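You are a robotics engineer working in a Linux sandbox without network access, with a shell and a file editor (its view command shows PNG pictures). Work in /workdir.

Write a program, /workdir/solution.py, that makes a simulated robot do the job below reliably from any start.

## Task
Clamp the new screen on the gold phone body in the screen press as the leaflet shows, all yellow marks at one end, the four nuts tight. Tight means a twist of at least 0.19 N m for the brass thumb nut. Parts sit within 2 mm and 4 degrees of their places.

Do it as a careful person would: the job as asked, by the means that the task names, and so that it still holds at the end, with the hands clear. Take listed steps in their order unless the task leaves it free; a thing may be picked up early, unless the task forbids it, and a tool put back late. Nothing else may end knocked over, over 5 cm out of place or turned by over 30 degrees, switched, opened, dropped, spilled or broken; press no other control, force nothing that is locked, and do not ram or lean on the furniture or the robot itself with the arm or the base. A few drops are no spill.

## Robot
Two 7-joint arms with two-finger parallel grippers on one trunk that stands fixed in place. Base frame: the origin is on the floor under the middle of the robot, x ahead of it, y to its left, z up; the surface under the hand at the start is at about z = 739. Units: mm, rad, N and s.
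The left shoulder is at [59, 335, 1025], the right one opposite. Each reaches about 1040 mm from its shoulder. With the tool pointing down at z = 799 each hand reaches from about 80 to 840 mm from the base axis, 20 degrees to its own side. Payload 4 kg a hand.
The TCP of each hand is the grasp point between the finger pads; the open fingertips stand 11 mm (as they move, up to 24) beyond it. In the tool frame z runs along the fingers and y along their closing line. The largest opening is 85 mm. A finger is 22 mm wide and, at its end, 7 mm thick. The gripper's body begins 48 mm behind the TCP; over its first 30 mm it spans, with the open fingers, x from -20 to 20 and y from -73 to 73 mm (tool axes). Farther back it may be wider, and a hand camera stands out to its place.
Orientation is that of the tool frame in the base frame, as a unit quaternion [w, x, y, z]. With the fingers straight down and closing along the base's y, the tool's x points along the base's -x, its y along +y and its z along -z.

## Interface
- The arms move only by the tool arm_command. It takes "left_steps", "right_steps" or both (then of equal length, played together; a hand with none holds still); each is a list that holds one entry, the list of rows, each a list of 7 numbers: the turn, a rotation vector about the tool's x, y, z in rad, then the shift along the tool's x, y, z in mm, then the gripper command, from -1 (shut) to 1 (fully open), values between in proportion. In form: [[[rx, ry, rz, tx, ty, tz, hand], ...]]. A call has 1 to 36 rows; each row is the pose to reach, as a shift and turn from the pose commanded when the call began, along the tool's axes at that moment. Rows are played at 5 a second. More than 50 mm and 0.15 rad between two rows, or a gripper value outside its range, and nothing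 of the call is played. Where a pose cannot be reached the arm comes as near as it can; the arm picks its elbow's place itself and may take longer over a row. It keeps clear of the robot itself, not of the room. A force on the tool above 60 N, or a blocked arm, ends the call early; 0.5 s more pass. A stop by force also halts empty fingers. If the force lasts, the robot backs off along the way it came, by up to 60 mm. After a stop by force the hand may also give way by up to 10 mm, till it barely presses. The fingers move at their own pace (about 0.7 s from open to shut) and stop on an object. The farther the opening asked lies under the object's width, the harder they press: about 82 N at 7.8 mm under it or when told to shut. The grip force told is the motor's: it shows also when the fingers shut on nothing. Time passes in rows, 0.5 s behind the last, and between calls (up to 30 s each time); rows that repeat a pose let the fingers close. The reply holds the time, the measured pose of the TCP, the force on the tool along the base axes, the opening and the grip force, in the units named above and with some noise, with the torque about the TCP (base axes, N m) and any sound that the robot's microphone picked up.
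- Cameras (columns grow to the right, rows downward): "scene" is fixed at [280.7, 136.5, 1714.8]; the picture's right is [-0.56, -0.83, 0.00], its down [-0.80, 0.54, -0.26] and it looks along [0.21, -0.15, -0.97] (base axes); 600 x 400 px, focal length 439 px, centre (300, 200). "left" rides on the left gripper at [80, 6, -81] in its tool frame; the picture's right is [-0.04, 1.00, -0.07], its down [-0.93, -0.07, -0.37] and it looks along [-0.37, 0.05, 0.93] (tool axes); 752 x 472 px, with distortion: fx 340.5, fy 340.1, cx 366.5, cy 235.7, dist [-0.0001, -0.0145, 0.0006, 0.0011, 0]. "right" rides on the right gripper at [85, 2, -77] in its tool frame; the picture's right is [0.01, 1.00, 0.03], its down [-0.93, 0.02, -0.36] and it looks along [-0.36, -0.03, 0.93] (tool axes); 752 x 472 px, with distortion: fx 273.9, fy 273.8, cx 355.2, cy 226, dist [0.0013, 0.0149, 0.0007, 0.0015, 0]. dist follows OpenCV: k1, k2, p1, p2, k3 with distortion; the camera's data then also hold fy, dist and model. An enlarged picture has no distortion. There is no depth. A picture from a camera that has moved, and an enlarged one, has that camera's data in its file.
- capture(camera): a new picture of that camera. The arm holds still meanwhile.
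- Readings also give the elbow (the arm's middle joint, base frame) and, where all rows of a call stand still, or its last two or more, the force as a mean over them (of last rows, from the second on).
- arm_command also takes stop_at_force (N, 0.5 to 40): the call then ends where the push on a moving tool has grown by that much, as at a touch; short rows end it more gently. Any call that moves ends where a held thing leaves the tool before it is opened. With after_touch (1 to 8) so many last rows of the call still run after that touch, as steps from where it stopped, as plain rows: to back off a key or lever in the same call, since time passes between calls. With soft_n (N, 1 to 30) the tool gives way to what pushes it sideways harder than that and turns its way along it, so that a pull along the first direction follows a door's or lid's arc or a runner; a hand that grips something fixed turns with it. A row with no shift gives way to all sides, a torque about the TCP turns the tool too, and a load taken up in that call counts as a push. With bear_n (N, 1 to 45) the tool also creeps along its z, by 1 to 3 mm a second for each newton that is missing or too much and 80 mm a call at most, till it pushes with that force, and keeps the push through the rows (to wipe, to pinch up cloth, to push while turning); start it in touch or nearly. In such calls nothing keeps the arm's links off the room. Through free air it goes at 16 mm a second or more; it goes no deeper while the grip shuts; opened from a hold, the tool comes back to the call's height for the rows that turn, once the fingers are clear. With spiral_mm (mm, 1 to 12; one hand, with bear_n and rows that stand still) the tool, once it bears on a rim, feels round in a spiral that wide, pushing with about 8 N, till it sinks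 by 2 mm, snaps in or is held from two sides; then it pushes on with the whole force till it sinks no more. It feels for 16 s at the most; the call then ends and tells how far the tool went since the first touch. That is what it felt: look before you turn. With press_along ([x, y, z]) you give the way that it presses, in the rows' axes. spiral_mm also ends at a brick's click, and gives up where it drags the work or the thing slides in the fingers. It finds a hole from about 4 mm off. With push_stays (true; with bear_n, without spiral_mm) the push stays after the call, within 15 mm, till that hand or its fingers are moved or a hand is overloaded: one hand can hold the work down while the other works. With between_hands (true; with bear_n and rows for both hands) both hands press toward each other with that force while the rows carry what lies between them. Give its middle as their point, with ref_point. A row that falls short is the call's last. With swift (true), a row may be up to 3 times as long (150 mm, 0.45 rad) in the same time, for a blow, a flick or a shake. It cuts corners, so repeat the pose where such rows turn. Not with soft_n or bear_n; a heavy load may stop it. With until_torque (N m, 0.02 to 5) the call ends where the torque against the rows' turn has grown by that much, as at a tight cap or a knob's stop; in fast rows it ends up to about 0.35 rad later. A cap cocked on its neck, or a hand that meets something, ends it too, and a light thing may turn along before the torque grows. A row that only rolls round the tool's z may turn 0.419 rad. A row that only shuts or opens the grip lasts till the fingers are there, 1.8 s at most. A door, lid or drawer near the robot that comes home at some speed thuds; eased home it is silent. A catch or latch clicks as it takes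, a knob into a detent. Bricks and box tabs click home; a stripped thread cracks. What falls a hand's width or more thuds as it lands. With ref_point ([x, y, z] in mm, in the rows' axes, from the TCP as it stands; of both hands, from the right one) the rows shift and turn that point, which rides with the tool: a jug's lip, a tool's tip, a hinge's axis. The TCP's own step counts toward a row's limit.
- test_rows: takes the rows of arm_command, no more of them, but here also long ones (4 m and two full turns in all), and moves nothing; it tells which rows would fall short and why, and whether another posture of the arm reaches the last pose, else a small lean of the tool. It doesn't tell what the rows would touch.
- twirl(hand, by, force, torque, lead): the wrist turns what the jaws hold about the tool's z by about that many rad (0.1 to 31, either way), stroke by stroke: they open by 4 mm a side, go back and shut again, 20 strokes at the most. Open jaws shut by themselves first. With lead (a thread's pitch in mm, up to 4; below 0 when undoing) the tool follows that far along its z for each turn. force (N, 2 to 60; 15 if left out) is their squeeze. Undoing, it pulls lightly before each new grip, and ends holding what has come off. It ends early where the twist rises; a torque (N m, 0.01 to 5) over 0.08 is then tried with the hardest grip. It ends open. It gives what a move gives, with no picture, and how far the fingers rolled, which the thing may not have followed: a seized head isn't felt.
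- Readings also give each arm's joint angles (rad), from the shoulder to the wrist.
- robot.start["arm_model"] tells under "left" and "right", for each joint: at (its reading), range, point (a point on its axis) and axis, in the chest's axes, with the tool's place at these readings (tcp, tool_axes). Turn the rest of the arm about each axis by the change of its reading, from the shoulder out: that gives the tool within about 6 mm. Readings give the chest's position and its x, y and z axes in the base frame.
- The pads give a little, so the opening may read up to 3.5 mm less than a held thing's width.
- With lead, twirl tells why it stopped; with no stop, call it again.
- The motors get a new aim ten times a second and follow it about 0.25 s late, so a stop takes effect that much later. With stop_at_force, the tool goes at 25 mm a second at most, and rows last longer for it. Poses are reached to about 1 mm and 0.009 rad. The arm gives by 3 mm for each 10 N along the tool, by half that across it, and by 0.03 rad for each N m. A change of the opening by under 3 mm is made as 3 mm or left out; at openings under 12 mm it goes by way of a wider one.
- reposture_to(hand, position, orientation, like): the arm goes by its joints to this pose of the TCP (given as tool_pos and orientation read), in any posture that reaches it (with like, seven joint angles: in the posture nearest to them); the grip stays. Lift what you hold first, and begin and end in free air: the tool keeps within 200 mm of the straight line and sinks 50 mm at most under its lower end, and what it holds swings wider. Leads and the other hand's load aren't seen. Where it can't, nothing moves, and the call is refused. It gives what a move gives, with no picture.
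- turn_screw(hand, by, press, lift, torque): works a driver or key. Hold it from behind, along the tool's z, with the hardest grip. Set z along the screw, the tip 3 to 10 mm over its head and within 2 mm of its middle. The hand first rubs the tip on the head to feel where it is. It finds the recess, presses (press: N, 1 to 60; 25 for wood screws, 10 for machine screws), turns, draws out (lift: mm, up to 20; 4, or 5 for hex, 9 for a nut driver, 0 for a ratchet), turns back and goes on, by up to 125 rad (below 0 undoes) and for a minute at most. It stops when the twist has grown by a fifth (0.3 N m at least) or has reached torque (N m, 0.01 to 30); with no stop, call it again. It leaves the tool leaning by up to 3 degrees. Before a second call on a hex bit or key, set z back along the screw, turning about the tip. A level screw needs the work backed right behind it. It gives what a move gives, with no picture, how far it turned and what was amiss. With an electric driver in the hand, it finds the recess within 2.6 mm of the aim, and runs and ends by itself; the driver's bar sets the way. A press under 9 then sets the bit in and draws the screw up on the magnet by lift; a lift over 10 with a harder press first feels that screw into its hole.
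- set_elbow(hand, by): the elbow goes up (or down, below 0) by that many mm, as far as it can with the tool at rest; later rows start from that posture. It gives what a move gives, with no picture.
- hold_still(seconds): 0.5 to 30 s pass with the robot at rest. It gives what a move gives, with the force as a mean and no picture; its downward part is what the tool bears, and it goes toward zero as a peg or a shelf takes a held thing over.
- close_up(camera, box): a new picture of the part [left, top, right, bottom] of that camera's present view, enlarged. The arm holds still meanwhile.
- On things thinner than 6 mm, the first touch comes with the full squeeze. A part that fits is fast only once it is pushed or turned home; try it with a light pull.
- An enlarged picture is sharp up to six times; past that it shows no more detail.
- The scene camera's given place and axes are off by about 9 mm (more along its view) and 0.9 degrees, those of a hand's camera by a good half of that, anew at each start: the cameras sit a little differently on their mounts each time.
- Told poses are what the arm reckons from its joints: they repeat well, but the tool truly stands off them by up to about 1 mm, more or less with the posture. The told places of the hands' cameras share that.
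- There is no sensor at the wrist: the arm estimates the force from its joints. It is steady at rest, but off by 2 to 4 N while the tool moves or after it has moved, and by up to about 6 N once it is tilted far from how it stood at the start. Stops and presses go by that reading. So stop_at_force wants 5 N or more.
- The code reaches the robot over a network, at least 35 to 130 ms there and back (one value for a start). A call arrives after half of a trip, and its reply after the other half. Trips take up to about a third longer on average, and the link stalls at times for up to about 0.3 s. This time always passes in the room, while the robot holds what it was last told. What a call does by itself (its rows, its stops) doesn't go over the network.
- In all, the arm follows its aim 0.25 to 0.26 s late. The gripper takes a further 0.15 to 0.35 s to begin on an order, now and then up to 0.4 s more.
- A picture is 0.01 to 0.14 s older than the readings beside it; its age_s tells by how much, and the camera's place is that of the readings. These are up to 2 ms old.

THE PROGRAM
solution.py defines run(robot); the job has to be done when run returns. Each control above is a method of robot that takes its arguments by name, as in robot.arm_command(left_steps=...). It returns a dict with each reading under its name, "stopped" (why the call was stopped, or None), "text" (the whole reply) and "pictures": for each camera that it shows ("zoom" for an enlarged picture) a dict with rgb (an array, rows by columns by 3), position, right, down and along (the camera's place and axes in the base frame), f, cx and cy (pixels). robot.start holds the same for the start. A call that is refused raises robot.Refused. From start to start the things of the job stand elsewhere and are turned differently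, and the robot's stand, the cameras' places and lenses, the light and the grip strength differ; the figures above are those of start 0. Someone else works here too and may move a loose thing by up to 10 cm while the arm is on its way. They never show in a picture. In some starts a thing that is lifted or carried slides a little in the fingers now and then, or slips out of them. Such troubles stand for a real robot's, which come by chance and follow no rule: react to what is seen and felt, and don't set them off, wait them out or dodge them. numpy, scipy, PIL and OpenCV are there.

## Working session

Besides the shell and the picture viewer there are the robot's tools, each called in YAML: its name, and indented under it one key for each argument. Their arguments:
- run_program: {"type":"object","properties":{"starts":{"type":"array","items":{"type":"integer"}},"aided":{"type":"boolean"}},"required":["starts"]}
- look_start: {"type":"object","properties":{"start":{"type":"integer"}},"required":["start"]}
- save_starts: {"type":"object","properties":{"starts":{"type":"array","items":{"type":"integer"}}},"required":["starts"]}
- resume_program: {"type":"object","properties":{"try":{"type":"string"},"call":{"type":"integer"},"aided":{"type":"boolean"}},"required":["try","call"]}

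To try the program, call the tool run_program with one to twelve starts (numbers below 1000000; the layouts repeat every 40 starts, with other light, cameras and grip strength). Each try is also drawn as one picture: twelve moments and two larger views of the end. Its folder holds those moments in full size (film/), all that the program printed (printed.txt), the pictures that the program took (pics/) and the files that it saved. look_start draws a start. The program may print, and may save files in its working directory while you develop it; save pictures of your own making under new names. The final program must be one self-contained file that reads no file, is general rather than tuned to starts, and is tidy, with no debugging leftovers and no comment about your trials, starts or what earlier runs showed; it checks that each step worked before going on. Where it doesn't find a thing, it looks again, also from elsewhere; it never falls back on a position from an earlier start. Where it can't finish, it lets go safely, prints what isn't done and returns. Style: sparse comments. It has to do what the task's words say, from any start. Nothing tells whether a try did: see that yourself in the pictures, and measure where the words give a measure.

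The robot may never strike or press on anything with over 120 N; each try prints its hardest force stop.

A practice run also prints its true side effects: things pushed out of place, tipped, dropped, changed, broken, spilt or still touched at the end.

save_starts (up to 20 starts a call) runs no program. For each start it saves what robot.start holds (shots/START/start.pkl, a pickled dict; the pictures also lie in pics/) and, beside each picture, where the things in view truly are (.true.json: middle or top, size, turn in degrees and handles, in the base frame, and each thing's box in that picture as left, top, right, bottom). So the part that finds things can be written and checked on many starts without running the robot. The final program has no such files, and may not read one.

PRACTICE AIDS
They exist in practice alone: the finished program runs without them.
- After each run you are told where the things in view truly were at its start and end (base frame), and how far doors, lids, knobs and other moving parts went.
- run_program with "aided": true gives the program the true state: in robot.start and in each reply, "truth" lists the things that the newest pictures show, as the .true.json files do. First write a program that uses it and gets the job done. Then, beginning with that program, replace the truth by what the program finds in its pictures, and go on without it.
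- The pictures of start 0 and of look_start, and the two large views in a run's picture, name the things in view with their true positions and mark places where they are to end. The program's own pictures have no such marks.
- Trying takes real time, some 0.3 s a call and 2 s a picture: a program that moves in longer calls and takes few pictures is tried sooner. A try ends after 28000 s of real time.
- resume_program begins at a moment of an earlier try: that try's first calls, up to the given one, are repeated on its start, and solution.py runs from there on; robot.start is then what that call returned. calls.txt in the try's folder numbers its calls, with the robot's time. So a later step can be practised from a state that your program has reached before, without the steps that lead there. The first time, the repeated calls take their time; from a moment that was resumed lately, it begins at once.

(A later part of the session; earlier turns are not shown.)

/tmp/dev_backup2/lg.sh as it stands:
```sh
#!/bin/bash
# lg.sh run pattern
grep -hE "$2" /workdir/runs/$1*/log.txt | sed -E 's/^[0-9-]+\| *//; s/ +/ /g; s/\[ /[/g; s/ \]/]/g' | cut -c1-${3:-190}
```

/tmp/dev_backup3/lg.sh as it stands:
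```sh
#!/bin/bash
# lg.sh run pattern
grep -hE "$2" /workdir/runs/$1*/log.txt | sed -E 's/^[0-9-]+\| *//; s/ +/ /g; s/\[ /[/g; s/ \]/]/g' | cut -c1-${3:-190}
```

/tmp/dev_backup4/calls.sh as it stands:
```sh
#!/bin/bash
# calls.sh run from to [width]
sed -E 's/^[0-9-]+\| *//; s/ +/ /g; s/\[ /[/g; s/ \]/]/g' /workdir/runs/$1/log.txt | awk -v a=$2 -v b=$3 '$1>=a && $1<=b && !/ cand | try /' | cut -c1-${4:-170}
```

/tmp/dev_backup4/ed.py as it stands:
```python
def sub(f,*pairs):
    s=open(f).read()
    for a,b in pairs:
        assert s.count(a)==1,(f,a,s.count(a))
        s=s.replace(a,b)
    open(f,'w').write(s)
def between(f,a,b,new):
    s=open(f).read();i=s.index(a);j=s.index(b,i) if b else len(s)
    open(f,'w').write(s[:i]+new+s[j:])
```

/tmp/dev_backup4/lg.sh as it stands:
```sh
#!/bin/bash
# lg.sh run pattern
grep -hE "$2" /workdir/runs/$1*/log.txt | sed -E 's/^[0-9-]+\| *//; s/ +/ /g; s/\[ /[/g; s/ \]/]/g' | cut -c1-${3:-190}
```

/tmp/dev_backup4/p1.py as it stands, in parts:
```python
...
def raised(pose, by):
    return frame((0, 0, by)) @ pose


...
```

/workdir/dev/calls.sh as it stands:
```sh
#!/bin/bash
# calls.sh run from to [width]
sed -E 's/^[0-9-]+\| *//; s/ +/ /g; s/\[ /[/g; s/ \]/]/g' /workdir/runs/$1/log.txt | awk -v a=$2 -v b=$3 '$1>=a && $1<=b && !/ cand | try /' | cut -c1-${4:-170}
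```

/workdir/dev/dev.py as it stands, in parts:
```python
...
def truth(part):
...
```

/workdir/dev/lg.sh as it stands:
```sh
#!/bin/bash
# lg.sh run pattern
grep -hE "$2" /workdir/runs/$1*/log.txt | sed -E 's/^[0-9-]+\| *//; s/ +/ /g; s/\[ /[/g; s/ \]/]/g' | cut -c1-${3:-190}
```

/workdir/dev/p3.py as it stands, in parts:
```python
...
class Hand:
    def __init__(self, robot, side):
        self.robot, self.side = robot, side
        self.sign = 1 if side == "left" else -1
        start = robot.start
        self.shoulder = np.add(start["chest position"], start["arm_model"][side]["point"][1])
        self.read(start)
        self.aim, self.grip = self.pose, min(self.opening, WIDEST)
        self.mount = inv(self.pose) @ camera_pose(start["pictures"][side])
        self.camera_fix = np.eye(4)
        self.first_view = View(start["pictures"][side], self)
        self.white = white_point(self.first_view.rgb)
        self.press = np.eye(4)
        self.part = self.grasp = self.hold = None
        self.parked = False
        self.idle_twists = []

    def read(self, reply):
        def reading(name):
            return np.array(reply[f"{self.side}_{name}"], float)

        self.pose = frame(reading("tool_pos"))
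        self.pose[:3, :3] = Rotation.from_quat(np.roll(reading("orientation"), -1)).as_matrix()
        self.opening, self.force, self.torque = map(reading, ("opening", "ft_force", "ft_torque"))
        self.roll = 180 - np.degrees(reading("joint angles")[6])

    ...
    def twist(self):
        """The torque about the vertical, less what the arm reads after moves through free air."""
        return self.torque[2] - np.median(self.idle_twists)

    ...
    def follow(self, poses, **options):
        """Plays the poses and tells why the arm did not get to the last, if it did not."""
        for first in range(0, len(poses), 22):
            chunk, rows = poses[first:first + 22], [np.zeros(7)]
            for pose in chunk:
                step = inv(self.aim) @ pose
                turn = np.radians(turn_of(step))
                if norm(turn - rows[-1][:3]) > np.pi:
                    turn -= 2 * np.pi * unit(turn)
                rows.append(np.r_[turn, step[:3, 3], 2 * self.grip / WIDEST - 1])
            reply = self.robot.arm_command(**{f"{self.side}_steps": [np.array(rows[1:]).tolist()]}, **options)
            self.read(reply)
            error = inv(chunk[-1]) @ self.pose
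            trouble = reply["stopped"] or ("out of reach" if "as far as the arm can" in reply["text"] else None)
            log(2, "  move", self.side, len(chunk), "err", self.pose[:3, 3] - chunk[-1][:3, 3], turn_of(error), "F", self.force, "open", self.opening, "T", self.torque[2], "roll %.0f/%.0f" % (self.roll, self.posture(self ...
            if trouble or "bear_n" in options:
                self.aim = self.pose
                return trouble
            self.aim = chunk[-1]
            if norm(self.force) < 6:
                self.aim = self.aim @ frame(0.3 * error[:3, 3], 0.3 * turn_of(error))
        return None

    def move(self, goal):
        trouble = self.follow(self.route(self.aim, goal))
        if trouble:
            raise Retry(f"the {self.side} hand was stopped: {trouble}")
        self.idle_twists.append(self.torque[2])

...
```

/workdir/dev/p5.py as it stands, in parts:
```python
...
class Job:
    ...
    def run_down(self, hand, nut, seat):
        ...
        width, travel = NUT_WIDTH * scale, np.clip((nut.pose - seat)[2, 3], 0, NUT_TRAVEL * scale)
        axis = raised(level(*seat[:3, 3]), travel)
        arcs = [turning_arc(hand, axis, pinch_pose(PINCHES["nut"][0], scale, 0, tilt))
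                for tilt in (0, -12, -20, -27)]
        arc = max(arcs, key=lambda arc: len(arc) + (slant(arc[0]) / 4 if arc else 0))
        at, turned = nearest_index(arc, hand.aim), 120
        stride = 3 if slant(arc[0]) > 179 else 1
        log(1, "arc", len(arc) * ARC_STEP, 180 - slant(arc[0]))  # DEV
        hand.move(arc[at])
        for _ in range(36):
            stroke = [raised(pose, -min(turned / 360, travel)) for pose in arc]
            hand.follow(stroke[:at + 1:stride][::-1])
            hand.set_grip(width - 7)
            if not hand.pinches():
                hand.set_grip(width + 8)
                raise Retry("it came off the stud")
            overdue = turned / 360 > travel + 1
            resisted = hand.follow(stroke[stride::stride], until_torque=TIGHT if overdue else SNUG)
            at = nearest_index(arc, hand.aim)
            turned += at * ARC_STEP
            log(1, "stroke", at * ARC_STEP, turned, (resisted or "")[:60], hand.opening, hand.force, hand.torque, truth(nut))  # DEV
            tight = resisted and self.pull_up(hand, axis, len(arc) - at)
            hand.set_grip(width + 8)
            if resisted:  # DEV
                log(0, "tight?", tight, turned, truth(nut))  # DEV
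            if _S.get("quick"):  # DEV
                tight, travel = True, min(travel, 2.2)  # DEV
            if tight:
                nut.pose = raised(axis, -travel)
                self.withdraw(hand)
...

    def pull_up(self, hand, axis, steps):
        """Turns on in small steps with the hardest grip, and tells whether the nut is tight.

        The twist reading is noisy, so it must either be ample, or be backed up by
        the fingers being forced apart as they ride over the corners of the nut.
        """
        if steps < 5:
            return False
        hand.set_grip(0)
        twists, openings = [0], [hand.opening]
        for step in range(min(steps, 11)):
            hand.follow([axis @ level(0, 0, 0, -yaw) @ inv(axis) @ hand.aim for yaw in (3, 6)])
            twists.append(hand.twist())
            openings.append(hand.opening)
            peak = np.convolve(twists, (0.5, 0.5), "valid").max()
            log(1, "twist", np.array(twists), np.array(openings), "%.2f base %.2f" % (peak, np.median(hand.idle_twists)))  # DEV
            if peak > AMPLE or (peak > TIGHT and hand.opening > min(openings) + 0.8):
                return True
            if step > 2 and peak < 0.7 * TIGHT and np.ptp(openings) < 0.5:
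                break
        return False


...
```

```bash
cd /workdir && cp /tmp/dev_backup4/p3.py dev/p3.py && python - <<'E'
import sys; sys.path.insert(0,'dev')
from ed import *
sub('dev/p5.py',
("""        hand.move(arc[at])
        for _ in range(36):
            stroke = [raised(pose, -min(turned / 360, travel)) for pose in arc]
            hand.follow(stroke[:at + 1:stride][::-1])
""","""        hand.move(arc[at])
        idle_twists = []
        for _ in range(36):
            stroke = [raised(pose, -min(turned / 360, travel)) for pose in arc]
            idle_twists.append(hand.twist)
            hand.follow(stroke[:at + 1:stride][::-1])
            idle_twists.append(hand.twist)
"""),
("self.pull_up(hand, axis, len(arc) - at)","self.pull_up(hand, axis, len(arc) - at, np.mean(idle_twists))"),
("def pull_up(self, hand, axis, steps):","def pull_up(self, hand, axis, steps, idle_twist):"),
("twists.append(hand.twist())","twists.append(hand.twist - idle_twist)"),
("np.median(hand.idle_twists)","idle_twist"),
("hand.force, hand.torque, truth(nut)","hand.force, hand.twist, truth(nut)"))
sub('dev/p3.py',
("""        self.opening, self.force, self.torque = map(reading, ("opening", "ft_force", "ft_torque"))
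""","""        self.opening, self.force, self.twist = reading("opening"), reading("ft_force"), reading("ft_torque")[2]
"""),
('self.torque[2], "roll','self.twist, "roll'))
E
grep -n "torque" dev/p*.py | cut -c1-140; python build.py
```

```text
dev/p3.py:64:        self.opening, self.force, self.twist = reading("opening"), reading("ft_force"), reading("ft_torque")[2]
dev/p5.py:427:        hand.follow([*hand.route(hand.aim, arc[at]), *arc[at + 1:at + 26]], until_torque=SNUG)
dev/p5.py:455:            resisted = hand.follow(stroke[stride::stride], until_torque=TIGHT if overdue else SNUG)
1668 lines
```

run_program:
  starts: [17,5,6,19]
  aided: true

```text
start 17: the program ran to its end; ended at 1114 s after 480 calls; force stops 0; side effects: none; picture: runs/017_start17/film.png
truly, at the start (base frame, mm): green mould end middle [794.0, 17.0, 759.0], turned -177.0 degrees; blue clamp bar middle [748.0, 253.0, 759.0], turned 93.0 degrees; green mould end middle [795.0, -113.0, 759.0], turned 18.0 degrees; blue clamp bar middle [686.0, -308.0, 759.0], turned -121.0 degrees; gold phone body middle [745.0, -223.0, 759.0], turned 56.0 degrees; new white screen middle [773.0, 153.0, 757.0], turned -94.0 degrees; orange foam pad middle [647.0, -201.0, 755.0], turned -96.0 degrees; black pressure plate middle [677.0, 156.0, 759.0], turned -78.0 degrees; brass thumb nut middle [716.0, 311.0, 754.0], turned -163.0 degrees; brass thumb nut middle [760.0, 301.0, 754.0], turned 103.0 degrees; brass thumb nut middle [644.0, -358.0, 754.0], turned -164.0 degrees; brass thumb nut middle [690.0, -364.0, 754.0], turned -174.0 degrees; screen press middle [690.0, -21.0, 775.0], turned -96.0 degrees; grey job board middle [719.0, -24.0, 749.0], turned -96.0 degrees
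truly, at the end (base frame, mm): green mould end middle [696.0, 37.0, 771.0], turned 84.0 degrees; blue clamp bar middle [693.0, 9.0, 792.0], turned 84.0 degrees; green mould end middle [684.0, -79.0, 771.0], turned -95.0 degrees; blue clamp bar middle [688.0, -51.0, 792.0], turned -96.0 degrees; gold phone body middle [690.0, -21.0, 769.0], turned -96.0 degrees; new white screen middle [690.0, -21.0, 774.0], turned -96.0 degrees; orange foam pad middle [689.0, -20.0, 778.0], turned -96.0 degrees; black pressure plate middle [690.0, -21.0, 784.0], turned -96.0 degrees; brass thumb nut middle [648.0, 14.0, 802.0], turned -79.0 degrees; brass thumb nut middle [739.0, 4.0, 802.0], turned -180.0 degrees; brass thumb nut middle [642.0, -47.0, 802.0], turned 6.0 degrees; brass thumb nut middle [733.0, -56.0, 802.0], turned 40.0 degrees; beige job board middle [602.0, -616.0, 750.0], turned -101.0 degrees
Trying the screen again: it does not go in
 480 1113.8 end: real 2202 cpu 69 retries 1

start 5: the program ran to its end; ended at 828 s after 382 calls; force stops 0; side effects: none; picture: runs/017_start5/film.png
truly, at the start (base frame, mm): green mould end middle [712.0, 62.0, 753.0], turned -167.0 degrees; blue clamp bar middle [628.0, 304.0, 752.0], turned 86.0 degrees; green mould end middle [712.0, -29.0, 753.0], turned 5.0 degrees; blue clamp bar middle [597.0, -239.0, 752.0], turned 91.0 degrees; gold phone body middle [662.0, -150.0, 752.0], turned -93.0 degrees; new white screen middle [688.0, 199.0, 750.0], turned -108.0 degrees; orange foam pad middle [573.0, -144.0, 749.0], turned -93.0 degrees; black pressure plate middle [578.0, 202.0, 752.0], turned 93.0 degrees; brass thumb nut middle [580.0, 365.0, 748.0], turned -118.0 degrees; brass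 thumb nut middle [664.0, 341.0, 748.0], turned -143.0 degrees; brass thumb nut middle [580.0, -279.0, 748.0], turned -10.0 degrees; brass thumb nut middle [645.0, -307.0, 748.0], turned -118.0 degrees; screen press middle [608.0, 29.0, 769.0], turned -93.0 degrees; grey job board middle [638.0, 27.0, 742.0], turned -93.0 degrees
truly, at the end (base frame, mm): green mould end middle [604.0, -32.0, 766.0], turned -94.0 degrees; blue clamp bar middle [610.0, 62.0, 787.0], turned 86.0 degrees; green mould end middle [612.0, 91.0, 766.0], turned 86.0 degrees; blue clamp bar middle [606.0, -2.0, 787.0], turned 86.0 degrees; gold phone body middle [608.0, 30.0, 764.0], turned -94.0 degrees; new white screen middle [608.0, 29.0, 769.0], turned -94.0 degrees; orange foam pad middle [608.0, 29.0, 773.0], turned -94.0 degrees; black pressure plate middle [608.0, 29.0, 779.0], turned 86.0 degrees; brass thumb nut middle [562.0, 65.0, 799.0], turned -149.0 degrees; brass thumb nut middle [658.0, 59.0, 799.0], turned -174.0 degrees; brass thumb nut middle [654.0, -6.0, 799.0], turned 51.0 degrees; brass thumb nut middle [557.0, 0.0, 799.0], turned -79.0 degrees; blue contact plate middle [565.0, -453.0, 752.0], turned -96.0 degrees; green radio board middle [647.0, -462.0, 751.0], turned -96.0 degrees; test fixture middle [570.0, -593.0, 761.0], turned -96.0 degrees; beige job board middle [596.0, -596.0, 743.0], turned -96.0 degrees
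Trying the mould again: it slipped out of the fingers
Trying the nut again: the fingers did not get hold
Trying the nut again: it slipped out of the fingers
 382  828.3 end: real 1404 cpu 26 retries 3

start 6: the program ran to its end; ended at 775 s after 366 calls; force stops 0; side effects: none; picture: runs/017_start6/film.png
truly, at the start (base frame, mm): green mould end middle [659.0, 116.0, 756.0], turned 21.0 degrees; blue clamp bar middle [535.0, 329.0, 756.0], turned 96.0 degrees; green mould end middle [652.0, 16.0, 756.0], turned 1.0 degrees; blue clamp bar middle [582.0, -216.0, 756.0], turned 86.0 degrees; gold phone body middle [518.0, 234.0, 755.0], turned 80.0 degrees; new white screen middle [602.0, 232.0, 753.0], turned 94.0 degrees; orange foam pad middle [535.0, -122.0, 752.0], turned -86.0 degrees; black pressure plate middle [631.0, -125.0, 756.0], turned -101.0 degrees; brass thumb nut middle [494.0, 371.0, 751.0], turned -158.0 degrees; brass thumb nut middle [562.0, 385.0, 751.0], turned 116.0 degrees; brass thumb nut middle [533.0, -255.0, 751.0], turned -11.0 degrees; brass thumb nut middle [637.0, -268.0, 751.0], turned -72.0 degrees; blue contact plate middle [536.0, -390.0, 754.0], turned -93.0 degrees; green radio board middle [613.0, -393.0, 753.0], turned -93.0 degrees; screen press middle [547.0, 55.0, 773.0], turned -86.0 degrees; grey job board middle [577.0, 57.0, 745.0], turned -86.0 degrees
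truly, at the end (base frame, mm): green mould end middle [542.0, 118.0, 769.0], turned 94.0 degrees; blue clamp bar middle [549.0, 24.0, 791.0], turned 94.0 degrees; green mould end middle [551.0, -6.0, 769.0], turned -86.0 degrees; blue clamp bar middle [544.0, 89.0, 791.0], turned 94.0 degrees; gold phone body middle [546.0, 55.0, 767.0], turned -86.0 degrees; new white screen middle [546.0, 55.0, 772.0], turned -86.0 degrees; orange foam pad middle [546.0, 56.0, 776.0], turned -87.0 degrees; black pressure plate middle [547.0, 56.0, 783.0], turned -86.0 degrees; brass thumb nut middle [496.0, 85.0, 802.0], turned 82.0 degrees; brass thumb nut middle [593.0, 92.0, 802.0], turned -12.0 degrees; brass thumb nut middle [597.0, 27.0, 802.0], turned -46.0 degrees; brass thumb nut middle [500.0, 20.0, 802.0], turned -93.0 degrees; blue contact plate middle [536.0, -390.0, 754.0], turned -93.0 degrees; green radio board middle [613.0, -393.0, 753.0], turned -93.0 degrees; test fixture middle [549.0, -521.0, 763.0], turned -93.0 degrees; beige job board middle [573.0, -522.0, 746.0], turned -93.0 degrees
 366  775.4 end: real 1457 cpu 16 retries 0

start 19: the program ran to its end; ended at 841 s after 390 calls; force stops 0; side effects: none; picture: runs/017_start19/film.png
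truly, at the start (base frame, mm): green mould end middle [737.0, 153.0, 766.0], turned -154.0 degrees; blue clamp bar middle [604.0, 377.0, 766.0], turned 84.0 degrees; green mould end middle [745.0, 65.0, 766.0], turned -21.0 degrees; blue clamp bar middle [667.0, -159.0, 766.0], turned -84.0 degrees; gold phone body middle [701.0, -71.0, 765.0], turned -91.0 degrees; new white screen middle [666.0, 284.0, 763.0], turned -95.0 degrees; orange foam pad middle [619.0, -69.0, 763.0], turned -84.0 degrees; black pressure plate middle [564.0, 271.0, 766.0], turned 94.0 degrees; brass thumb nut middle [580.0, 428.0, 761.0], turned 117.0 degrees; brass thumb nut middle [649.0, 415.0, 761.0], turned -89.0 degrees; brass thumb nut middle [637.0, -225.0, 761.0], turned -76.0 degrees; brass thumb nut middle [687.0, -194.0, 761.0], turned 88.0 degrees; blue contact plate middle [657.0, -411.0, 764.0], turned -78.0 degrees; screen press middle [624.0, 106.0, 781.0], turned -84.0 degrees; green radio board middle [732.0, -395.0, 764.0], turned -78.0 degrees; grey job board middle [653.0, 109.0, 755.0], turned -84.0 degrees
truly, at the end (base frame, mm): green mould end middle [619.0, 163.0, 778.0], turned 96.0 degrees; blue clamp bar middle [623.0, 135.0, 798.0], turned 96.0 degrees; green mould end middle [632.0, 47.0, 778.0], turned -84.0 degrees; blue clamp bar middle [629.0, 75.0, 798.0], turned -84.0 degrees; gold phone body middle [626.0, 105.0, 776.0], turned -84.0 degrees; new white screen middle [626.0, 105.0, 781.0], turned -84.0 degrees; orange foam pad middle [626.0, 104.0, 784.0], turned -84.0 degrees; black pressure plate middle [626.0, 105.0, 791.0], turned 96.0 degrees; brass thumb nut middle [577.0, 131.0, 809.0], turned -47.0 degrees; brass thumb nut middle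 [668.0, 140.0, 809.0], turned 120.0 degrees; brass thumb nut middle [583.0, 70.0, 809.0], turned -152.0 degrees; brass thumb nut middle [674.0, 80.0, 809.0], turned 45.0 degrees
 390  841.3 end: real 1528 cpu 14 retries 0
```

```bash
cd /workdir; for s in 17 5 6 19; do echo == $s; dev/lg.sh 017_start$s 'twist|tight\?|RETRY|placed|arc' 170 | awk '/twist/{l=$0;next} /tight/{print l; l=""} {print}'; done
```

```text
== 17
48 86.0 placed mould off [-0.33 0.18 -0.47] [-0.11 -0.38 -0.11]
64 116.8 placed mould off [0.38 -0.18 0.26] [0.03 0.02 0.04]
79 144.0 placed body off [0.31 -0.38 1.19] [0.13 -0.15 -0.18]
118 208.5 RETRY screen it does not go in
147 289.4 placed screen off [-0.08 0.18 0.52] [-0.01 0.06 0.08]
168 321.9 placed foam off [-1.1 -0.55 0.75] [0.15 -0.13 0.19]
183 346.4 placed plate off [1. -0.47 0.92] [-0.25 -0.68 0.05]
197 368.6 placed bar off [0.63 -0.19 0.76] [0.28 -1.33 0.01]
212 395.4 placed bar off [0.84 -0.07 0.77] [0.4 -0.74 -0.02]
225 424.5 arc 157.50 12.00

278 602.4 tight? False 2055.00 T[0.4 0.6 5.3] yaw 51.0/32 tilt 0
290 619.3 twist [0. 0.08 0.09 0.25 0.31 0.37 0.44 0.39] [24.3 23.7 23.2 22.7 22.7 22.7 23.2 24.] 0.41 base -0.12
291 621.3 tight? True 2055.00 T[0.4 0.6 5.3] yaw 40.0/32 tilt 0
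293 622.9 placed nut off [-0.16 -0.06 0.42] [0.23 -0.04 65.89]
307 652.7 arc 315.00 0.00
340 758.0 twist [0. 0.34 0.35 0.47 0.32] [22.7 22.7 23.2 23.2 24.] 0.41 base -0.09
341 759.2 tight? True 2017.50 T[1.1 0.1 5.4] yaw 5.0/-6 tilt 0
343 760.9 placed nut off [-0.03 0.06 -0.26] [-0.13 -0.1 65.98]
357 790.5 arc 135.00 20.00
402 911.5 twist [0. 0.03 0.08 0.1 0.03] [22.7 22.7 22.7 22.7 22.7] 0.09 base -0.01
403 913.5 tight? False 1327.50 T[0.1 -0.9 2.9] yaw 114.0/-89 tilt 0
426 972.1 twist [0. 0.55 0.53] [22.7 22.7 23.2] 0.54 base -0.02
427 973.4 tight? True 1935.00 T[0.1 0.1 4.9] yaw -180.0/-89 tilt 0
429 975.0 placed nut off [-0.06 0.12 -0.16] [-0.02 0.1 125.77]
443 1001.8 arc 322.50 0.00

468 1093.4 tight? False 2002.50 T[0.3 -0.7 5.] yaw -71.0/-96 tilt 0
476 1107.4 twist [0. 0.31 0.33 0.29] [23.2 23.2 24. 24.3] 0.32 base 0.04
477 1108.7 tight? True 2002.50 T[0.3 -0.7 5.] yaw -79.0/-96 tilt 0
479 1110.3 placed nut off [-0.02 -0.07 -0.01] [0.06 -0.16 125.79]
== 5
49 86.8 placed mould off [0.04 0.04 -0.2] [-0.12 -0.07 0.33]
55 97.7 RETRY mould it slipped out of the fingers
75 138.0 placed mould off [-0.1 -0.18 0.11] [-0.58 0.02 0.71]
90 164.1 placed body off [-0.77 -0.05 0.87] [-0.06 0.11 -0.01]
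105 189.7 placed screen off [0.68 0.13 0.78] [0.31 0.04 0.31]
127 226.6 placed foam off [-0.1 -0.11 0.28] [-0.03 0.01 -0.25]
142 250.8 placed plate off [0.68 0.36 0.82] [-0.16 0.32 -0.14]
156 272.2 placed bar off [0.3 0.05 0.35] [-0.17 -0.51 -0.03]
171 297.3 placed bar off [0.35 0.19 0.29] [0.17 -0.37 0.05]
185 324.9 arc 322.50 0.00
215 416.8 twist [0. 0.07 0.22 0.28 0.32 0.4] [24. 24. 24.3 24.3 24.8 25.1] 0.36 base -0.01
216 418.0 tight? True 1740.00 T[-0.1 -0.4 4.1] yaw 51.0/4 tilt 0
218 419.6 placed nut off [0.07 -0.05 -0.32] [-0.09 -0.26 63.73]
223 432.0 RETRY nut the fingers did not get hold
236 456.8 RETRY nut it slipped out of the fingers
256 494.8 arc 315.00 0.00
283 576.8 twist [0. 0.41 0.47] [24. 24.3 24.3] 0.44 base -0.04
284 578.0 tight? True 1770.00 T[-0. -0.2 3.8] yaw -79.0/124 tilt 0
286 579.6 placed nut off [0.08 0.02 -0.34] [-0.13 0.31 -55.99]
301 609.8 arc 322.50 0.00
334 707.1 twist [0. 0.19 0.16 0.04 -0.14 0.28 0.28 0.3 0.44] [25.9 25.9 25.9 25.7 24.8 24. 24.3 24.8 25.1] 0.37 base 0.11
335 708.3 tight? True 1762.50 T[0.4 0.6 4.5] yaw -174.0/-94 tilt 0
337 709.9 placed nut off [-0.09 0.11 0.08] [-0.08 -0.15 123.69]
351 736.1 arc 322.50 0.00
378 822.3 twist [0. 0.62 0.55] [24.3 24.3 24.8] 0.58 base 0.09
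379 823.5 tight? True 1762.50 T[-0.3 -0.1 4.2] yaw -149.0/-94 tilt 0
381 825.0 placed nut off [-0.07 0.08 0.14] [0.06 0.07 123.77]
== 6
49 84.1 placed mould off [-0.24 0.15 -0.65] [-0.05 -0.15 -0.3]
63 107.8 placed mould off [0.32 -0.15 -0.25] [0.09 0.08 0.05]
78 134.5 placed body off [0.86 0.77 0.73] [-0.02 0.28 0.12]
93 160.2 placed screen off [0.39 -0.44 0.06] [0.29 -0.62 -0.07]
115 196.0 placed foam off [-0.33 -0.17 0.36] [0.09 0.16 -0.59]
129 217.5 placed plate off [-0.58 -0.51 1.29] [0.06 -0.52 -0.11]
143 239.2 placed bar off [0.35 0.62 0.31] [-1.16 -0.25 -0.13]
158 264.3 placed bar off [0.31 0.04 -0.13] [0.17 -0.47 -0.23]
173 294.7 arc 315.00 0.00

198 378.7 tight? False 1875.00 T[-0.6 -0.2 5.] yaw -36.0/4 tilt 0
205 391.4 twist [0. 0.48 0.48] [24.3 24.3 24.8] 0.48 base -0.04
206 392.7 tight? True 1897.50 T[-0.6 -0.2 5.] yaw -46.0/4 tilt 0
208 394.3 placed nut off [-0.11 0.06 -0.08] [-0.1 -0.09 56.16]
223 425.9 arc 322.50 0.00
240 474.7 twist [0. 0.05 0.04 0.14 0.11] [26.5 26.5 26.5 26.5 26.5] 0.12 base -0.04
241 476.1 tight? False 997.50 T[0. -0.5 2.7] yaw 13.0/11 tilt 0
260 521.8 twist [0. 0.34 0.2 -0.02 0.3 0.46 0.39] [25.9 25.9 25.7 24.8 24.3 24.3 24.3] 0.43 base -0.03
261 523.0 tight? True 1815.00 T[0. -0.5 4.7] yaw -93.0/11 tilt 0
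263 524.5 placed nut off [0.31 0.32 -0.07] [-0.45 -0.12 56.47]
278 553.9 arc 322.50 0.00
305 639.3 twist [0. 0.69 0.64] [24.3 24.3 24.8] 0.66 base 0.06
306 640.5 tight? True 1852.50 T[-0.2 0.1 4.9] yaw -11.0/-86 tilt 0
308 642.0 placed nut off [-0.01 0.03 -0.1] [-0.5 0.27 116.12]
321 665.3 arc 322.50 0.00
346 738.9 twist [0. 0.09 -0.06 -0.13 -0.05] [25.9 25.9 25.9 25.9 25.9] 0.05 base -0.03
347 740.1 tight? False 1642.50 T[-0.2 0.3 4.3] yaw 79.0/-86 tilt 0
362 769.5 twist [0. 0.23 0.01 0.2 0.24 0.45 0.49] [25.9 25.7 25.1 24.3 24.3 24.3 24.3] 0.47 base -0.03
363 770.7 tight? True 1995.00 T[-0.2 0.3 5.3] yaw 82.0/-86 tilt 0
365 772.2 placed nut off [0.11 0.01 -0.08] [-0.71 -0.29 116.42]
== 19
55 93.0 placed mould off [-0.29 0.17 -0.44] [-0.13 -0.11 0.07]
69 114.3 placed mould off [-0.05 -0.25 -0.18] [0.18 -0.11 0.2]
84 139.5 placed body off [0.33 0.61 0.92] [0.02 0.09 0.13]
99 164.1 placed screen off [-0.28 0.01 0.54] [0.22 -0.02 0.01]
122 203.2 placed foam off [0.88 0.36 0.77] [0.03 -0.13 0.07]
137 226.1 placed plate off [-0.99 -0.67 1.01] [0.02 0.4 -0.02]
151 246.3 placed bar off [0.73 -0.31 -0.32] [-0.18 -0.09 -0.16]
166 270.6 placed bar off [0.59 -0.07 -0.09] [0.4 -0.44 -0.32]
179 295.8 arc 135.00 12.00
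246 471.1 twist [0. 0.19 0.21 0.46 0.27 0.56 0.71] [24.5 24.5 24.5 24.5 24.5 24.8 24.8] 0.64 base 0.02
247 472.2 tight? True 1920.00 T[-0.9 -0.1 4.2] yaw 44.0/44 tilt 0
249 473.8 placed nut off [-0.22 0.07 0.31] [-0.15 -0.25 53.79]
263 502.0 arc 322.50 0.00
290 597.0 twist [0. 0.49 0.66] [22.7 22.7 22.7] 0.57 base 0.00
291 598.2 tight? True 1875.00 T[-0.3 0.2 4.6] yaw -152.0/6 tilt 0
293 599.8 placed nut off [-0.04 -0.06 -0.19] [-0.1 -0.14 53.59]
308 629.4 arc 315.00 0.00
342 725.8 twist [0. 0.29 0.32 0.41 0.33 0.68] [24.5 24.5 24.5 24.1 23. 22.7] 0.50 base -0.03
343 727.1 tight? True 1882.50 T[0.3 0.4 4.] yaw 120.0/-84 tilt 0
345 729.4 placed nut off [-0.02 -0.02 -0.08] [-0.38 -0.37 113.74]
359 754.3 arc 322.50 0.00
386 835.2 twist [0. 0.45 0.68] [22.7 22.7 22.7] 0.56 base -0.04
387 836.4 tight? True 1890.00 T[-0.1 -0.5 4.3] yaw -47.0/-84 tilt 0
389 838.0 placed nut off [-0.32 -0.16 -0.38] [-0.68 0.22 113.69]
```

View /workdir/runs/017_start5/film.png

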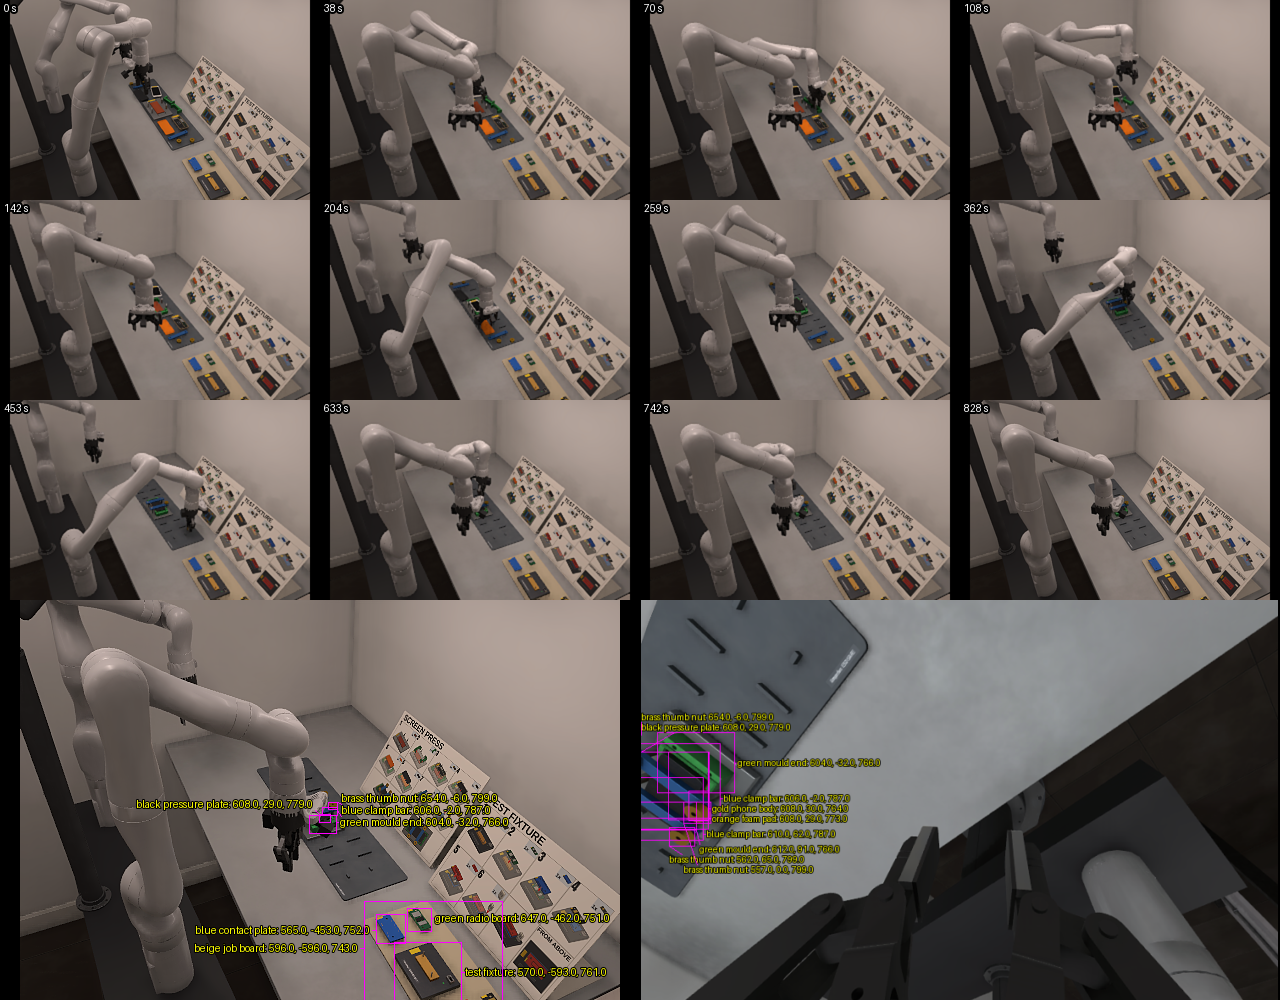

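```bash
cd /workdir && dev/calls.sh 017_start17 80 148 200 | grep -v "  press"; ls pics runs/00[12]*/ runs/00[12]*/pics | head -60
```

```text
80 148.2 move right 15 err [0. -0.32 1.32] [-0.32 -0.13 -0.03] F [0.4 0.6 -2.3] open 62.4 T -0.12 roll 124/125 
81 151.8 move left 14 err [-0.78 -1.44 0.15] [-0.13 0.05 0.24] F [-1.8 0.4 0.7] open 65.6 T -0.06 roll 106/101 
82 151.8 locate screen (-180.3 63.9 -2.3 y2.0 s0.2) 0.98 c1.00 [-0.05 -0.36 -0.11] [-0.02 -0.27 -0.02] T[0.4 -0.6 -0.2] yaw -94.0/-94 tilt 0
83 155.8 move left 16 err [-0.23 -0.78 -0.47] [-0.11 -0.22 0.25] F [-1.4 0.4 1.5] open 65.6 T 0.02 roll 107/101 
84 157.1 move left 1 err [-0.66 -0.74 0.17] [-0.07 -0.16 0.18] F [-2.1 0.7 2.2] open 54.7 T -0.06 roll 107/101 
84 157.1 gripped screen 54.9 54.7 [-2.1 0.7 2.2] [-0.73 -0.98 0.03]
85 158.5 move left 4 err [-0.26 -0.42 0.12] [0.11 -0.11 0.12] F [-1.3 0.7 -0.5] open 54.7 T -0.03 roll 107/101 
86 159.9 move left 4 err [-0.38 -0.29 -0.3] [0.08 -0.08 0.09] F [-1.1 0.7 0.2] open 54.7 T 0.06 roll 106/101 
87 162.0 move left 7 err [0.25 0.01 0.17] [0.16 0.24 -0.27] F [-1. 0.5 -0.9] open 54.7 T 0.06 roll 121/115 
88 162.0 sight screen 0.94 c1.00 [-0.89 -0.33 -0.33] [0.11 -0.12 0.29] T[0.5 -0.5 -0.1] yaw -95.0/-95 tilt 0
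88 162.0 press 0.84 [0.72 -0.86 0.14] -0.21
89 164.8 move left 9 err [0.56 0.38 -0.38] [-0.14 0.04 -0.28] F [-0.7 1.5 0.4] open 54.7 T 0.17 roll 122/115 
90 164.8 sight screen 0.94 c1.00 [0.21 -0.17 0.26] [-0.03 -0.12 -0.03] T[-0.2 0.2 0.1] yaw -96.0/-96 tilt 0
91 167.7 move left 10 err [0.48 0.08 8.78] [-0.18 0.04 -0.28] F [-1.9 1.3 1.8] open 54.7 T 0.03 roll 122/115 ["stopped in row 10 (left hand): the force on the tool changed by as much as was asked; the
91 167.7 down screen [0.48 0.08 5.78] [-1.9 1.3 1.8]
92 169.4 move left 5 err [0.3 -0.1 8.68] [-0.08 0.09 0.16] F [-1.8 1.4 1.8] open 54.7 T 0.00 roll 122/115 ["stopped in row 5 (left hand): the force on the tool changed by as much as was asked; the com
92 169.4 down screen [0.78 -0.02 5.68] [-1.8 1.4 1.8]
93 171.3 move left 5 err [-0.2 0. 8.68] [0.08 -0.09 0.] F [-2.2 1.2 1.1] open 54.7 T -0.03 roll 122/115 ["stopped in row 5 (left hand): the force on the tool changed by as much as was asked; the comma
93 171.3 down screen [0.58 -0.02 5.68] [-2.2 1.2 1.1]
94 172.3 move left 2 err [-1.12 0.18 -0.88] [-0.26 0.15 0.2] F [-1.8 0.5 -0.5] open 54.7 T 0.05 roll 121/114 
95 172.3 sight screen 0.94 c1.00 [0.31 -0.05 0.25] [0.06 0.03 -0.04] T[0.2 -0.1 0.6] yaw -96.0/-96 tilt 0
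96 175.1 move left 10 err [-0.74 -0.11 8.98] [0.27 0.26 0.29] F [-1.7 0.3 2.] open 54.7 T 0.08 roll 122/114 ["stopped in row 10 (left hand): the force on the tool changed by as much as was asked; the 
96 175.1 down screen [-0.74 -0.11 5.98] [-1.7 0.3 2.]
97 176.9 move left 5 err [0. -0.1 8.98] [-0. 0. -0.] F [-1.9 0.4 2.8] open 54.7 T 0.02 roll 122/114 ["stopped in row 5 (left hand): the force on the tool changed by as much as was asked; the commanded
97 176.9 down screen [-0.74 -0.21 5.98] [-1.9 0.4 2.8]
98 178.7 move left 5 err [0. -0.1 8.88] [-0.08 -0.08 -0.16] F [-1. -0.2 2.7] open 54.7 T 0.05 roll 122/115 ["stopped in row 5 (left hand): the force on the tool changed by as much as was asked; the co
98 178.7 down screen [-0.74 -0.31 5.88] [-1. -0.2 2.7]
99 179.8 move left 2 err [-0.64 -0.31 -1.39] [0.1 0.1 0.14] F [-1.2 0.3 -0.4] open 54.7 T 0.06 roll 122/115 
100 179.8 sight screen 0.94 c1.00 [0.18 -0.12 -0.26] [-0.09 -0.03 0.01] T[-0.3 -0.5 -0.4] yaw -96.0/-96 tilt 0
101 182.5 move left 10 err [-0.53 0.27 8.68] [-0.04 0.01 0.07] F [-0.4 -0.5 2.2] open 54.7 T 0.08 roll 122/115 ["stopped in row 10 (left hand): the force on the tool changed by as much as was asked; t
101 182.5 down screen [-0.53 0.27 5.68] [-0.4 -0.5 2.2]
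102 184.3 move left 5 err [-0.1 0.1 8.68] [-0.08 0.09 -0.] F [-0.5 -0.2 2.8] open 54.7 T 0.04 roll 122/115 ["stopped in row 5 (left hand): the force on the tool changed by as much as was asked; the co
102 184.3 down screen [-0.63 0.37 5.68] [-0.5 -0.2 2.8]
103 186.2 move left 5 err [-0.1 -0.1 8.58] [-0. 0. 0.] F [-0.5 -0.5 2.6] open 54.7 T 0.01 roll 122/115 ["stopped in row 5 (left hand): the force on the tool changed by as much as was asked; the comman
103 186.2 down screen [-0.73 0.27 5.58] [-0.5 -0.5 2.6]
104 187.2 move left 2 err [0.08 0.18 -0.88] [0.1 -0.49 0.09] F [-1.1 -0.4 -0.7] open 54.7 T 0.01 roll 122/115 
105 187.2 sight screen 0.96 c1.00 [0.24 0.21 0.23] [0.05 -0.14 -0.03] T[0.8 0. 0.6] yaw -96.0/-96 tilt 1
106 189.9 move left 10 err [0.78 0.07 9.21] [-0.1 -0.23 0.08] F [-1.7 -0.5 1.6] open 54.7 T 0.08 roll 122/115 ["stopped in row 10 (left hand): the force on the tool changed by as much as was asked; th
106 189.9 down screen [0.78 0.07 6.21] [-1.7 -0.5 1.6]
107 191.7 move left 5 err [0. -0.2 9.11] [0.08 -0.09 0.] F [-1.6 -0.5 2.5] open 54.7 T 0.07 roll 122/115 ["stopped in row 5 (left hand): the force on the tool changed by as much as was asked; the comm
107 191.7 down screen [0.78 -0.13 6.11] [-1.6 -0.5 2.5]
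108 193.5 move left 5 err [0.1 -0.1 9.11] [0. -0. -0.] F [-1.6 -0.2 2.4] open 54.7 T 0.06 roll 122/115 ["stopped in row 5 (left hand): the force on the tool changed by as much as was asked; the comman
108 193.5 down screen [0.88 -0.23 6.11] [-1.6 -0.2 2.4]
109 194.6 move left 2 err [0.07 0.37 -0.06] [0.25 0.06 -0.33] F [-1.4 -0.2 0.3] open 54.7 T -0.01 roll 122/115 
110 194.6 sight screen 0.94 c1.00 [0.27 0.08 -0.18] [-0.06 -0.13 -0.04] T[0.7 0.1 -0.] yaw -96.0/-96 tilt 0
111 197.5 move left 11 err [-0.03 0.17 8.99] [0.16 0.01 -0.31] F [-1. 0.2 1.4] open 54.7 T 0.02 roll 122/115 ["stopped in row 11 (left hand): the force on the tool changed by as much as was asked; the
111 197.5 down screen [-0.03 0.17 5.99] [-1. 0.2 1.4]
112 199.3 move left 5 err [-0.5 0.3 8.89] [-0. 0. -0.] F [-0.9 0.6 2.5] open 54.7 T 0.00 roll 122/115 ["stopped in row 5 (left hand): the force on the tool changed by as much as was asked; the command
112 199.3 down screen [-0.53 0.47 5.89] [-0.9 0.6 2.5]
113 201.1 move left 5 err [-0.1 -0.3 8.89] [-0.08 0.09 0.07] F [-0.8 0.4 2.4] open 54.7 T 0.00 roll 122/115 ["stopped in row 5 (left hand): the force on the tool changed by as much as was asked; the c
113 201.1 down screen [-0.63 0.17 5.89] [-0.8 0.4 2.4]
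114 202.1 move left 2 err [0.67 0.39 -0.88] [0.08 0.12 0.25] F [0.3 1.3 -0.8] open 54.7 T -0.07 roll 121/114 
115 202.1 sight screen 0.94 c1.00 [0.09 0.03 0.31] [-0.07 0. 0.02] T[0.2 0.3 0.7] yaw -96.0/-96 tilt 0
116 205.1 move left 11 err [0.97 -0. 8.78] [-0.1 0.07 0.26] F [-0.1 1.2 0.7] open 54.7 T -0.04 roll 121/114 ["stopped in row 11 (left hand): the force on the tool changed by as much as was asked; the 
116 205.1 down screen [0.97 -0. 5.78] [-0.1 1.2 0.7]
117 206.8 move left 5 err [0.2 0.1 8.88] [-0.01 -0.16 0.01] F [-0.3 1.4 1.4] open 54.7 T -0.03 roll 121/114 ["stopped in row 5 (left hand): the force on the tool changed by as much as was asked; the c
117 206.8 down screen [1.17 0.1 5.88] [-0.3 1.4 1.4]
118 208.5 move left 5 err [-0.7 -0.1 8.98] [0.01 0.16 -0.01] F [-0.6 1.2 2.] open 54.7 T -0.02 roll 121/114 ["stopped in row 5 (left hand): the force on the tool changed by as much as was asked; the c
118 208.5 down screen [0.47 -0. 5.98] [-0.6 1.2 2.]
118 208.5 RETRY screen it does not go in
119 209.9 move left 4 err [0.7 0.2 -0.42] [0.16 -0.01 0.] F [-2.1 0.2 -0.6] open 54.7 T -0.09 roll 120/114 
120 211.8 move left 6 err [-0.22 -0.76 -0.48] [0.06 -0.08 -0.03] F [-0.6 0.8 0.7] open 54.7 T 0.04 roll 135/122 
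121 215.7 move left 16 err [-0.42 -0.46 -1.04] [0.06 -0.08 -0.03] F [-1.4 -0.7 -0.1] open 54.7 T 0.04 roll 138/123 
122 218.0 move left 9 err [0.38 0.24 8.86] [-0.26 0.1 0.13] F [-1.6 0.3 0.5] open 54.7 T -0.04 roll 138/122 ["stopped in row 8 (left hand): the force on the tool changed by as much as was asked; the c
122 218.0 down screen [0.38 0.24 5.86] [-1.6 0.3 0.5]
123 219.5 move left 5 err [0.1 0. 8.76] [-0. 0. -0.] F [-1.6 0.6 1.3] open 54.7 T -0.06 roll 138/122 ["stopped in row 4 (left hand): the force on the tool changed by as much as was asked; the commande
123 219.5 down screen [0.48 0.24 5.76] [-1.6 0.6 1.3]
124 221.0 move left 5 err [0. 0. 8.76] [-0. 0. -0.] F [-1.5 0.5 0.6] open 54.7 T -0.06 roll 138/122 ["stopped in row 5 (left hand): the force on the tool changed by as much as was asked; the commanded
124 221.0 down screen [0.48 0.24 5.76] [-1.5 0.5 0.6]
125 222.2 move left 1 err [-0.3 -0.4 -0.1] [-0.01 -0.19 -0.56] F [-1.6 0.1 -0.1] open 62.7 T 0.00 roll 138/123 
126 224.3 move left 7 err [-0.69 -0.72 0.8] [-0.01 -0.13 -0.39] F [-1.6 -0.4 -1.2] open 62.7 T -0.08 roll 136/123 
127 227.5 move left 13 err [-1.8 -0.62 -0.68] [0.03 0.36 0.03] F [-0.2 0.1 -1.6] open 62.7 T 0.00 roll 132/132 
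128 232.3 move right 21 err [-0.57 -0.27 -0.97] [0.13 -0.04 0.23] F [-0.2 -1.4 -1.8] open 85.1 T -0.25 roll 44/35 
130 234.9 move right 9 err [-0.3 0.2 -0.54] [0.1 -0.37 -0.33] F [1.8 -0.2 -1.6] open 85.1 T -0.09 roll 75/64 
132 238.5 move right 14 err [0.3 -0.33 -0.67] [0.05 -0.38 -0.24] F [1. -2.3 -2.8] open 85.1 T -0.22 roll 132/132 
133 238.5 inspect screen (0.2 -144.5 -9.7 y0.1 s0.3) 3 0.87 (0.0 -143.4 -15.4 y0.3 s0.2) T[0.9 0.2 -0.6] yaw -96.0/-96 tilt 0
133 238.5 plan screen ways_to_seat 5.3 right w 55/65 [-0. 0. 16.38] tilt 0 lean 0 roll 130 | tilt 0 lean 0 roll 123 | (-0.0 0.0 14.8 y-0.0 s0.0)
134 270.3 move right 5 err [-0.2 0.15 -0.16] [0.16 0.16 0.] F [0.5 0.4 -3.4] open 65.3 T -0.25 roll 132/130 
135 270.3 locate screen (0.1 -143.9 -14.9 y0.3 s0.3) 0.96 c1.00 [0.06 -0.46 0.5] [0.06 0.08 -0.01] T[0.4 0.2 -0.1] yaw -96.0/-96 tilt 0
136 274.7 move right 18 err [0.18 -0.21 -0.3] [0.05 -0.07 -0.01] F [1. -0.1 -0.1] open 65.3 T 0.02 roll 132/130 
137 275.7 move right 1 err [0.23 0.55 1.49] [0.12 0.03 -0.01] F [0.9 -0.3 1.5] open 54.7 T -0.02 roll 132/130 
137 275.7 gripped screen 54.9 54.7 [0.9 -0.3 1.5] [0.28 0.49 1.4]
138 276.9 move right 3 err [-0.54 -0.02 0.34] [0.08 0.02 -0.] F [3.5 2.8 -1.5] open 54.7 T -0.13 roll 132/130 
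139 278.6 move right 5 err [0.22 -0.51 -0.17] [0.06 0.01 -0.] F [0.1 -2.1 -4.9] open 54.7 T -0.14 roll 132/130 
140 280.4 move right 6 err [0.23 -0.59 -0.53] [-0.13 -0.19 0.09] F [0.9 -1.2 -1.8] open 54.7 T -0.09 roll 124/123 
141 280.4 sight screen 0.97 c1.00 [0.34 -0.36 -1.64] [0.03 -0.09 -0.08] T[0.4 0. 0.1] yaw -96.0/-96 tilt 0
141 280.4 press 0.88 [-0.54 0.76 -0.33] 0.25
142 282.6 move right 7 err [0.23 -0.05 0.13] [-0.16 0.23 -0.14] F [-0.3 0.5 -4.5] open 54.7 T -0.07 roll 123/122 
143 282.6 sight screen 0.98 c1.00 [0.12 -0.13 -0.31] [0.1 -0.09 -0.09] T[0.5 0.4 0.6] yaw -96.0/-96 tilt 0
144 285.6 move right 11 err [0.35 0.51 3.33] [-0.04 0.15 -0.12] F [0.1 -2.5 1.5] open 54.7 T -0.09 roll 123/122 
144 285.6 down screen [0.35 0.51 0.33] [0.1 -2.5 1.5]
145 287.8 move right 1 err [0.14 0.25 2.43] [-0.03 0.1 -0.08] F [0.6 -1.8 -3.4] open 62.1 T -0.09 roll 123/122 
146 289.4 move right 5 err [-0.25 -0.31 -1.71] [-0.02 0.07 -0.06] F [1. 1.5 -2.6] open 62.1 T -0.11 roll 123/122 
147 289.4 locate screen (0.1 0.3 15.8 y0.1 s0.1) 0.89 c1.00 [0.07 0.29 0.33] [-0.01 0.11 0.06] T[0.6 0.3 0.7] yaw -96.0/-96 tilt 0
147 289.4 press 0.97 [0.14 0.12 -0.52] -0.01
147 289.4 placed screen off [-0.08 0.18 0.52] [-0.01 0.06 0.08]
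147 289.4 plan foam ways_to_seat 4.4 right w 54/64 [-0. 0. 15.67] tilt -0 lean 0 roll 109 | tilt 0 lean 0 roll 122 | (0.0 -0.0 19.5 y-0.0 s0.0)
148 291.9 move right 7 err [-0.82 -0.01 -0.44] [0.02 -0.05 0.29] F [-0.7 -0.7 -1.6] open 65.3 T -0.09 roll 112/109 
pics:

runs/002_start0/:
calls.txt
film
film.png
pics
printed.txt
solution.py

runs/002_start0/pics:
000_left.json
000_left.png
000_right.json
000_right.png
000_scene.json
000_scene.png
003_left.json
003_left.png
004_zoom.json
004_zoom.png
005_zoom.json
005_zoom.png
006_zoom.json
006_zoom.png
007_zoom.json
007_zoom.png
008_zoom.json
008_zoom.png
011_left.json
011_left.png
012_zoom.json
012_zoom.png
014_left.json
014_left.png
015_zoom.json
015_zoom.png
017_left.json
017_left.png
018_zoom.json
018_zoom.png
020_left.json
020_left.png
021_zoom.json
021_zoom.png
024_left.json
024_left.png
025_zoom.json
025_zoom.png
```

```bash
cd /workdir && dev/lg.sh 017_start17 'plan screen|calibrated|plan body|down body|down mould' 220; dev/lg.sh 016_start17 'plan screen|down screen|calibrated' 220; python dev/rp.py 017_start17 2 88 90 115 143
```

```text
13 23.8 calibrated right [0.8 6.49 3.63 -0.33 -0.28 -0.23] [691.4 -20.26 761.3] [0.21 -0.05 -95.82] scale 0.9435 res 0.11
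30 53.8 calibrated left [-3.04 -0.2 -6.71 0.17 0.18 -0.07] [690.6 -20.98 760.28] [0.06 -0.01 -95.87] scale 0.9471 res 0.11
45 82.6 down mould [0.51 0.07 -0.52] [-1. -1.2 2.2]
61 114.0 down mould [0.13 -0.07 0.05] [1.4 0.1 1.6]
64 116.8 plan body ways_to_seat 5.2 right w 55/65 [-0. 0. 13.54] tilt -0 lean -0 roll 313 | tilt 0 lean 0 roll 122 | (0.0 0.0 12.1 y0.0 s0.0)
76 141.2 down body [0.19 0.43 0.94] [1.4 1.5 -2.]
79 144.0 plan screen ways_to_seat 9.9 left w 55/65 [0. -1.76 13.91] tilt -0 lean -5 roll 101 | tilt -0 lean -5 roll 115 | (0.0 -0.0 14.8 y0.0 s0.0)
133 238.5 plan screen ways_to_seat 5.3 right w 55/65 [-0. 0. 16.38] tilt 0 lean 0 roll 130 | tilt 0 lean 0 roll 123 | (-0.0 0.0 14.8 y-0.0 s0.0)
13 24.1 calibrated right [1.24 6.54 4.02 -0.26 -0.37 -0.1] [691.6 -20.31 760.51] [0.2 -0.05 -95.97] scale 0.9459 res 0.11
30 54.6 calibrated left [-2.95 -0.24 -6.57 0.16 0.13 -0.14] [690.34 -20.96 760.4] [0.03 -0.05 -95.83] scale 0.9455 res 0.11
79 145.6 plan screen ways_to_seat 10.0 left w 55/65 [0. -1.76 13.94] tilt -0 lean -5 roll 101 | tilt 0 lean -5 roll 115 | (0.0 0.0 14.7 y-0.0 s0.0)
91 168.9 down screen [0.14 -0.01 0.88] [-4.1 2.3 6.1]
```

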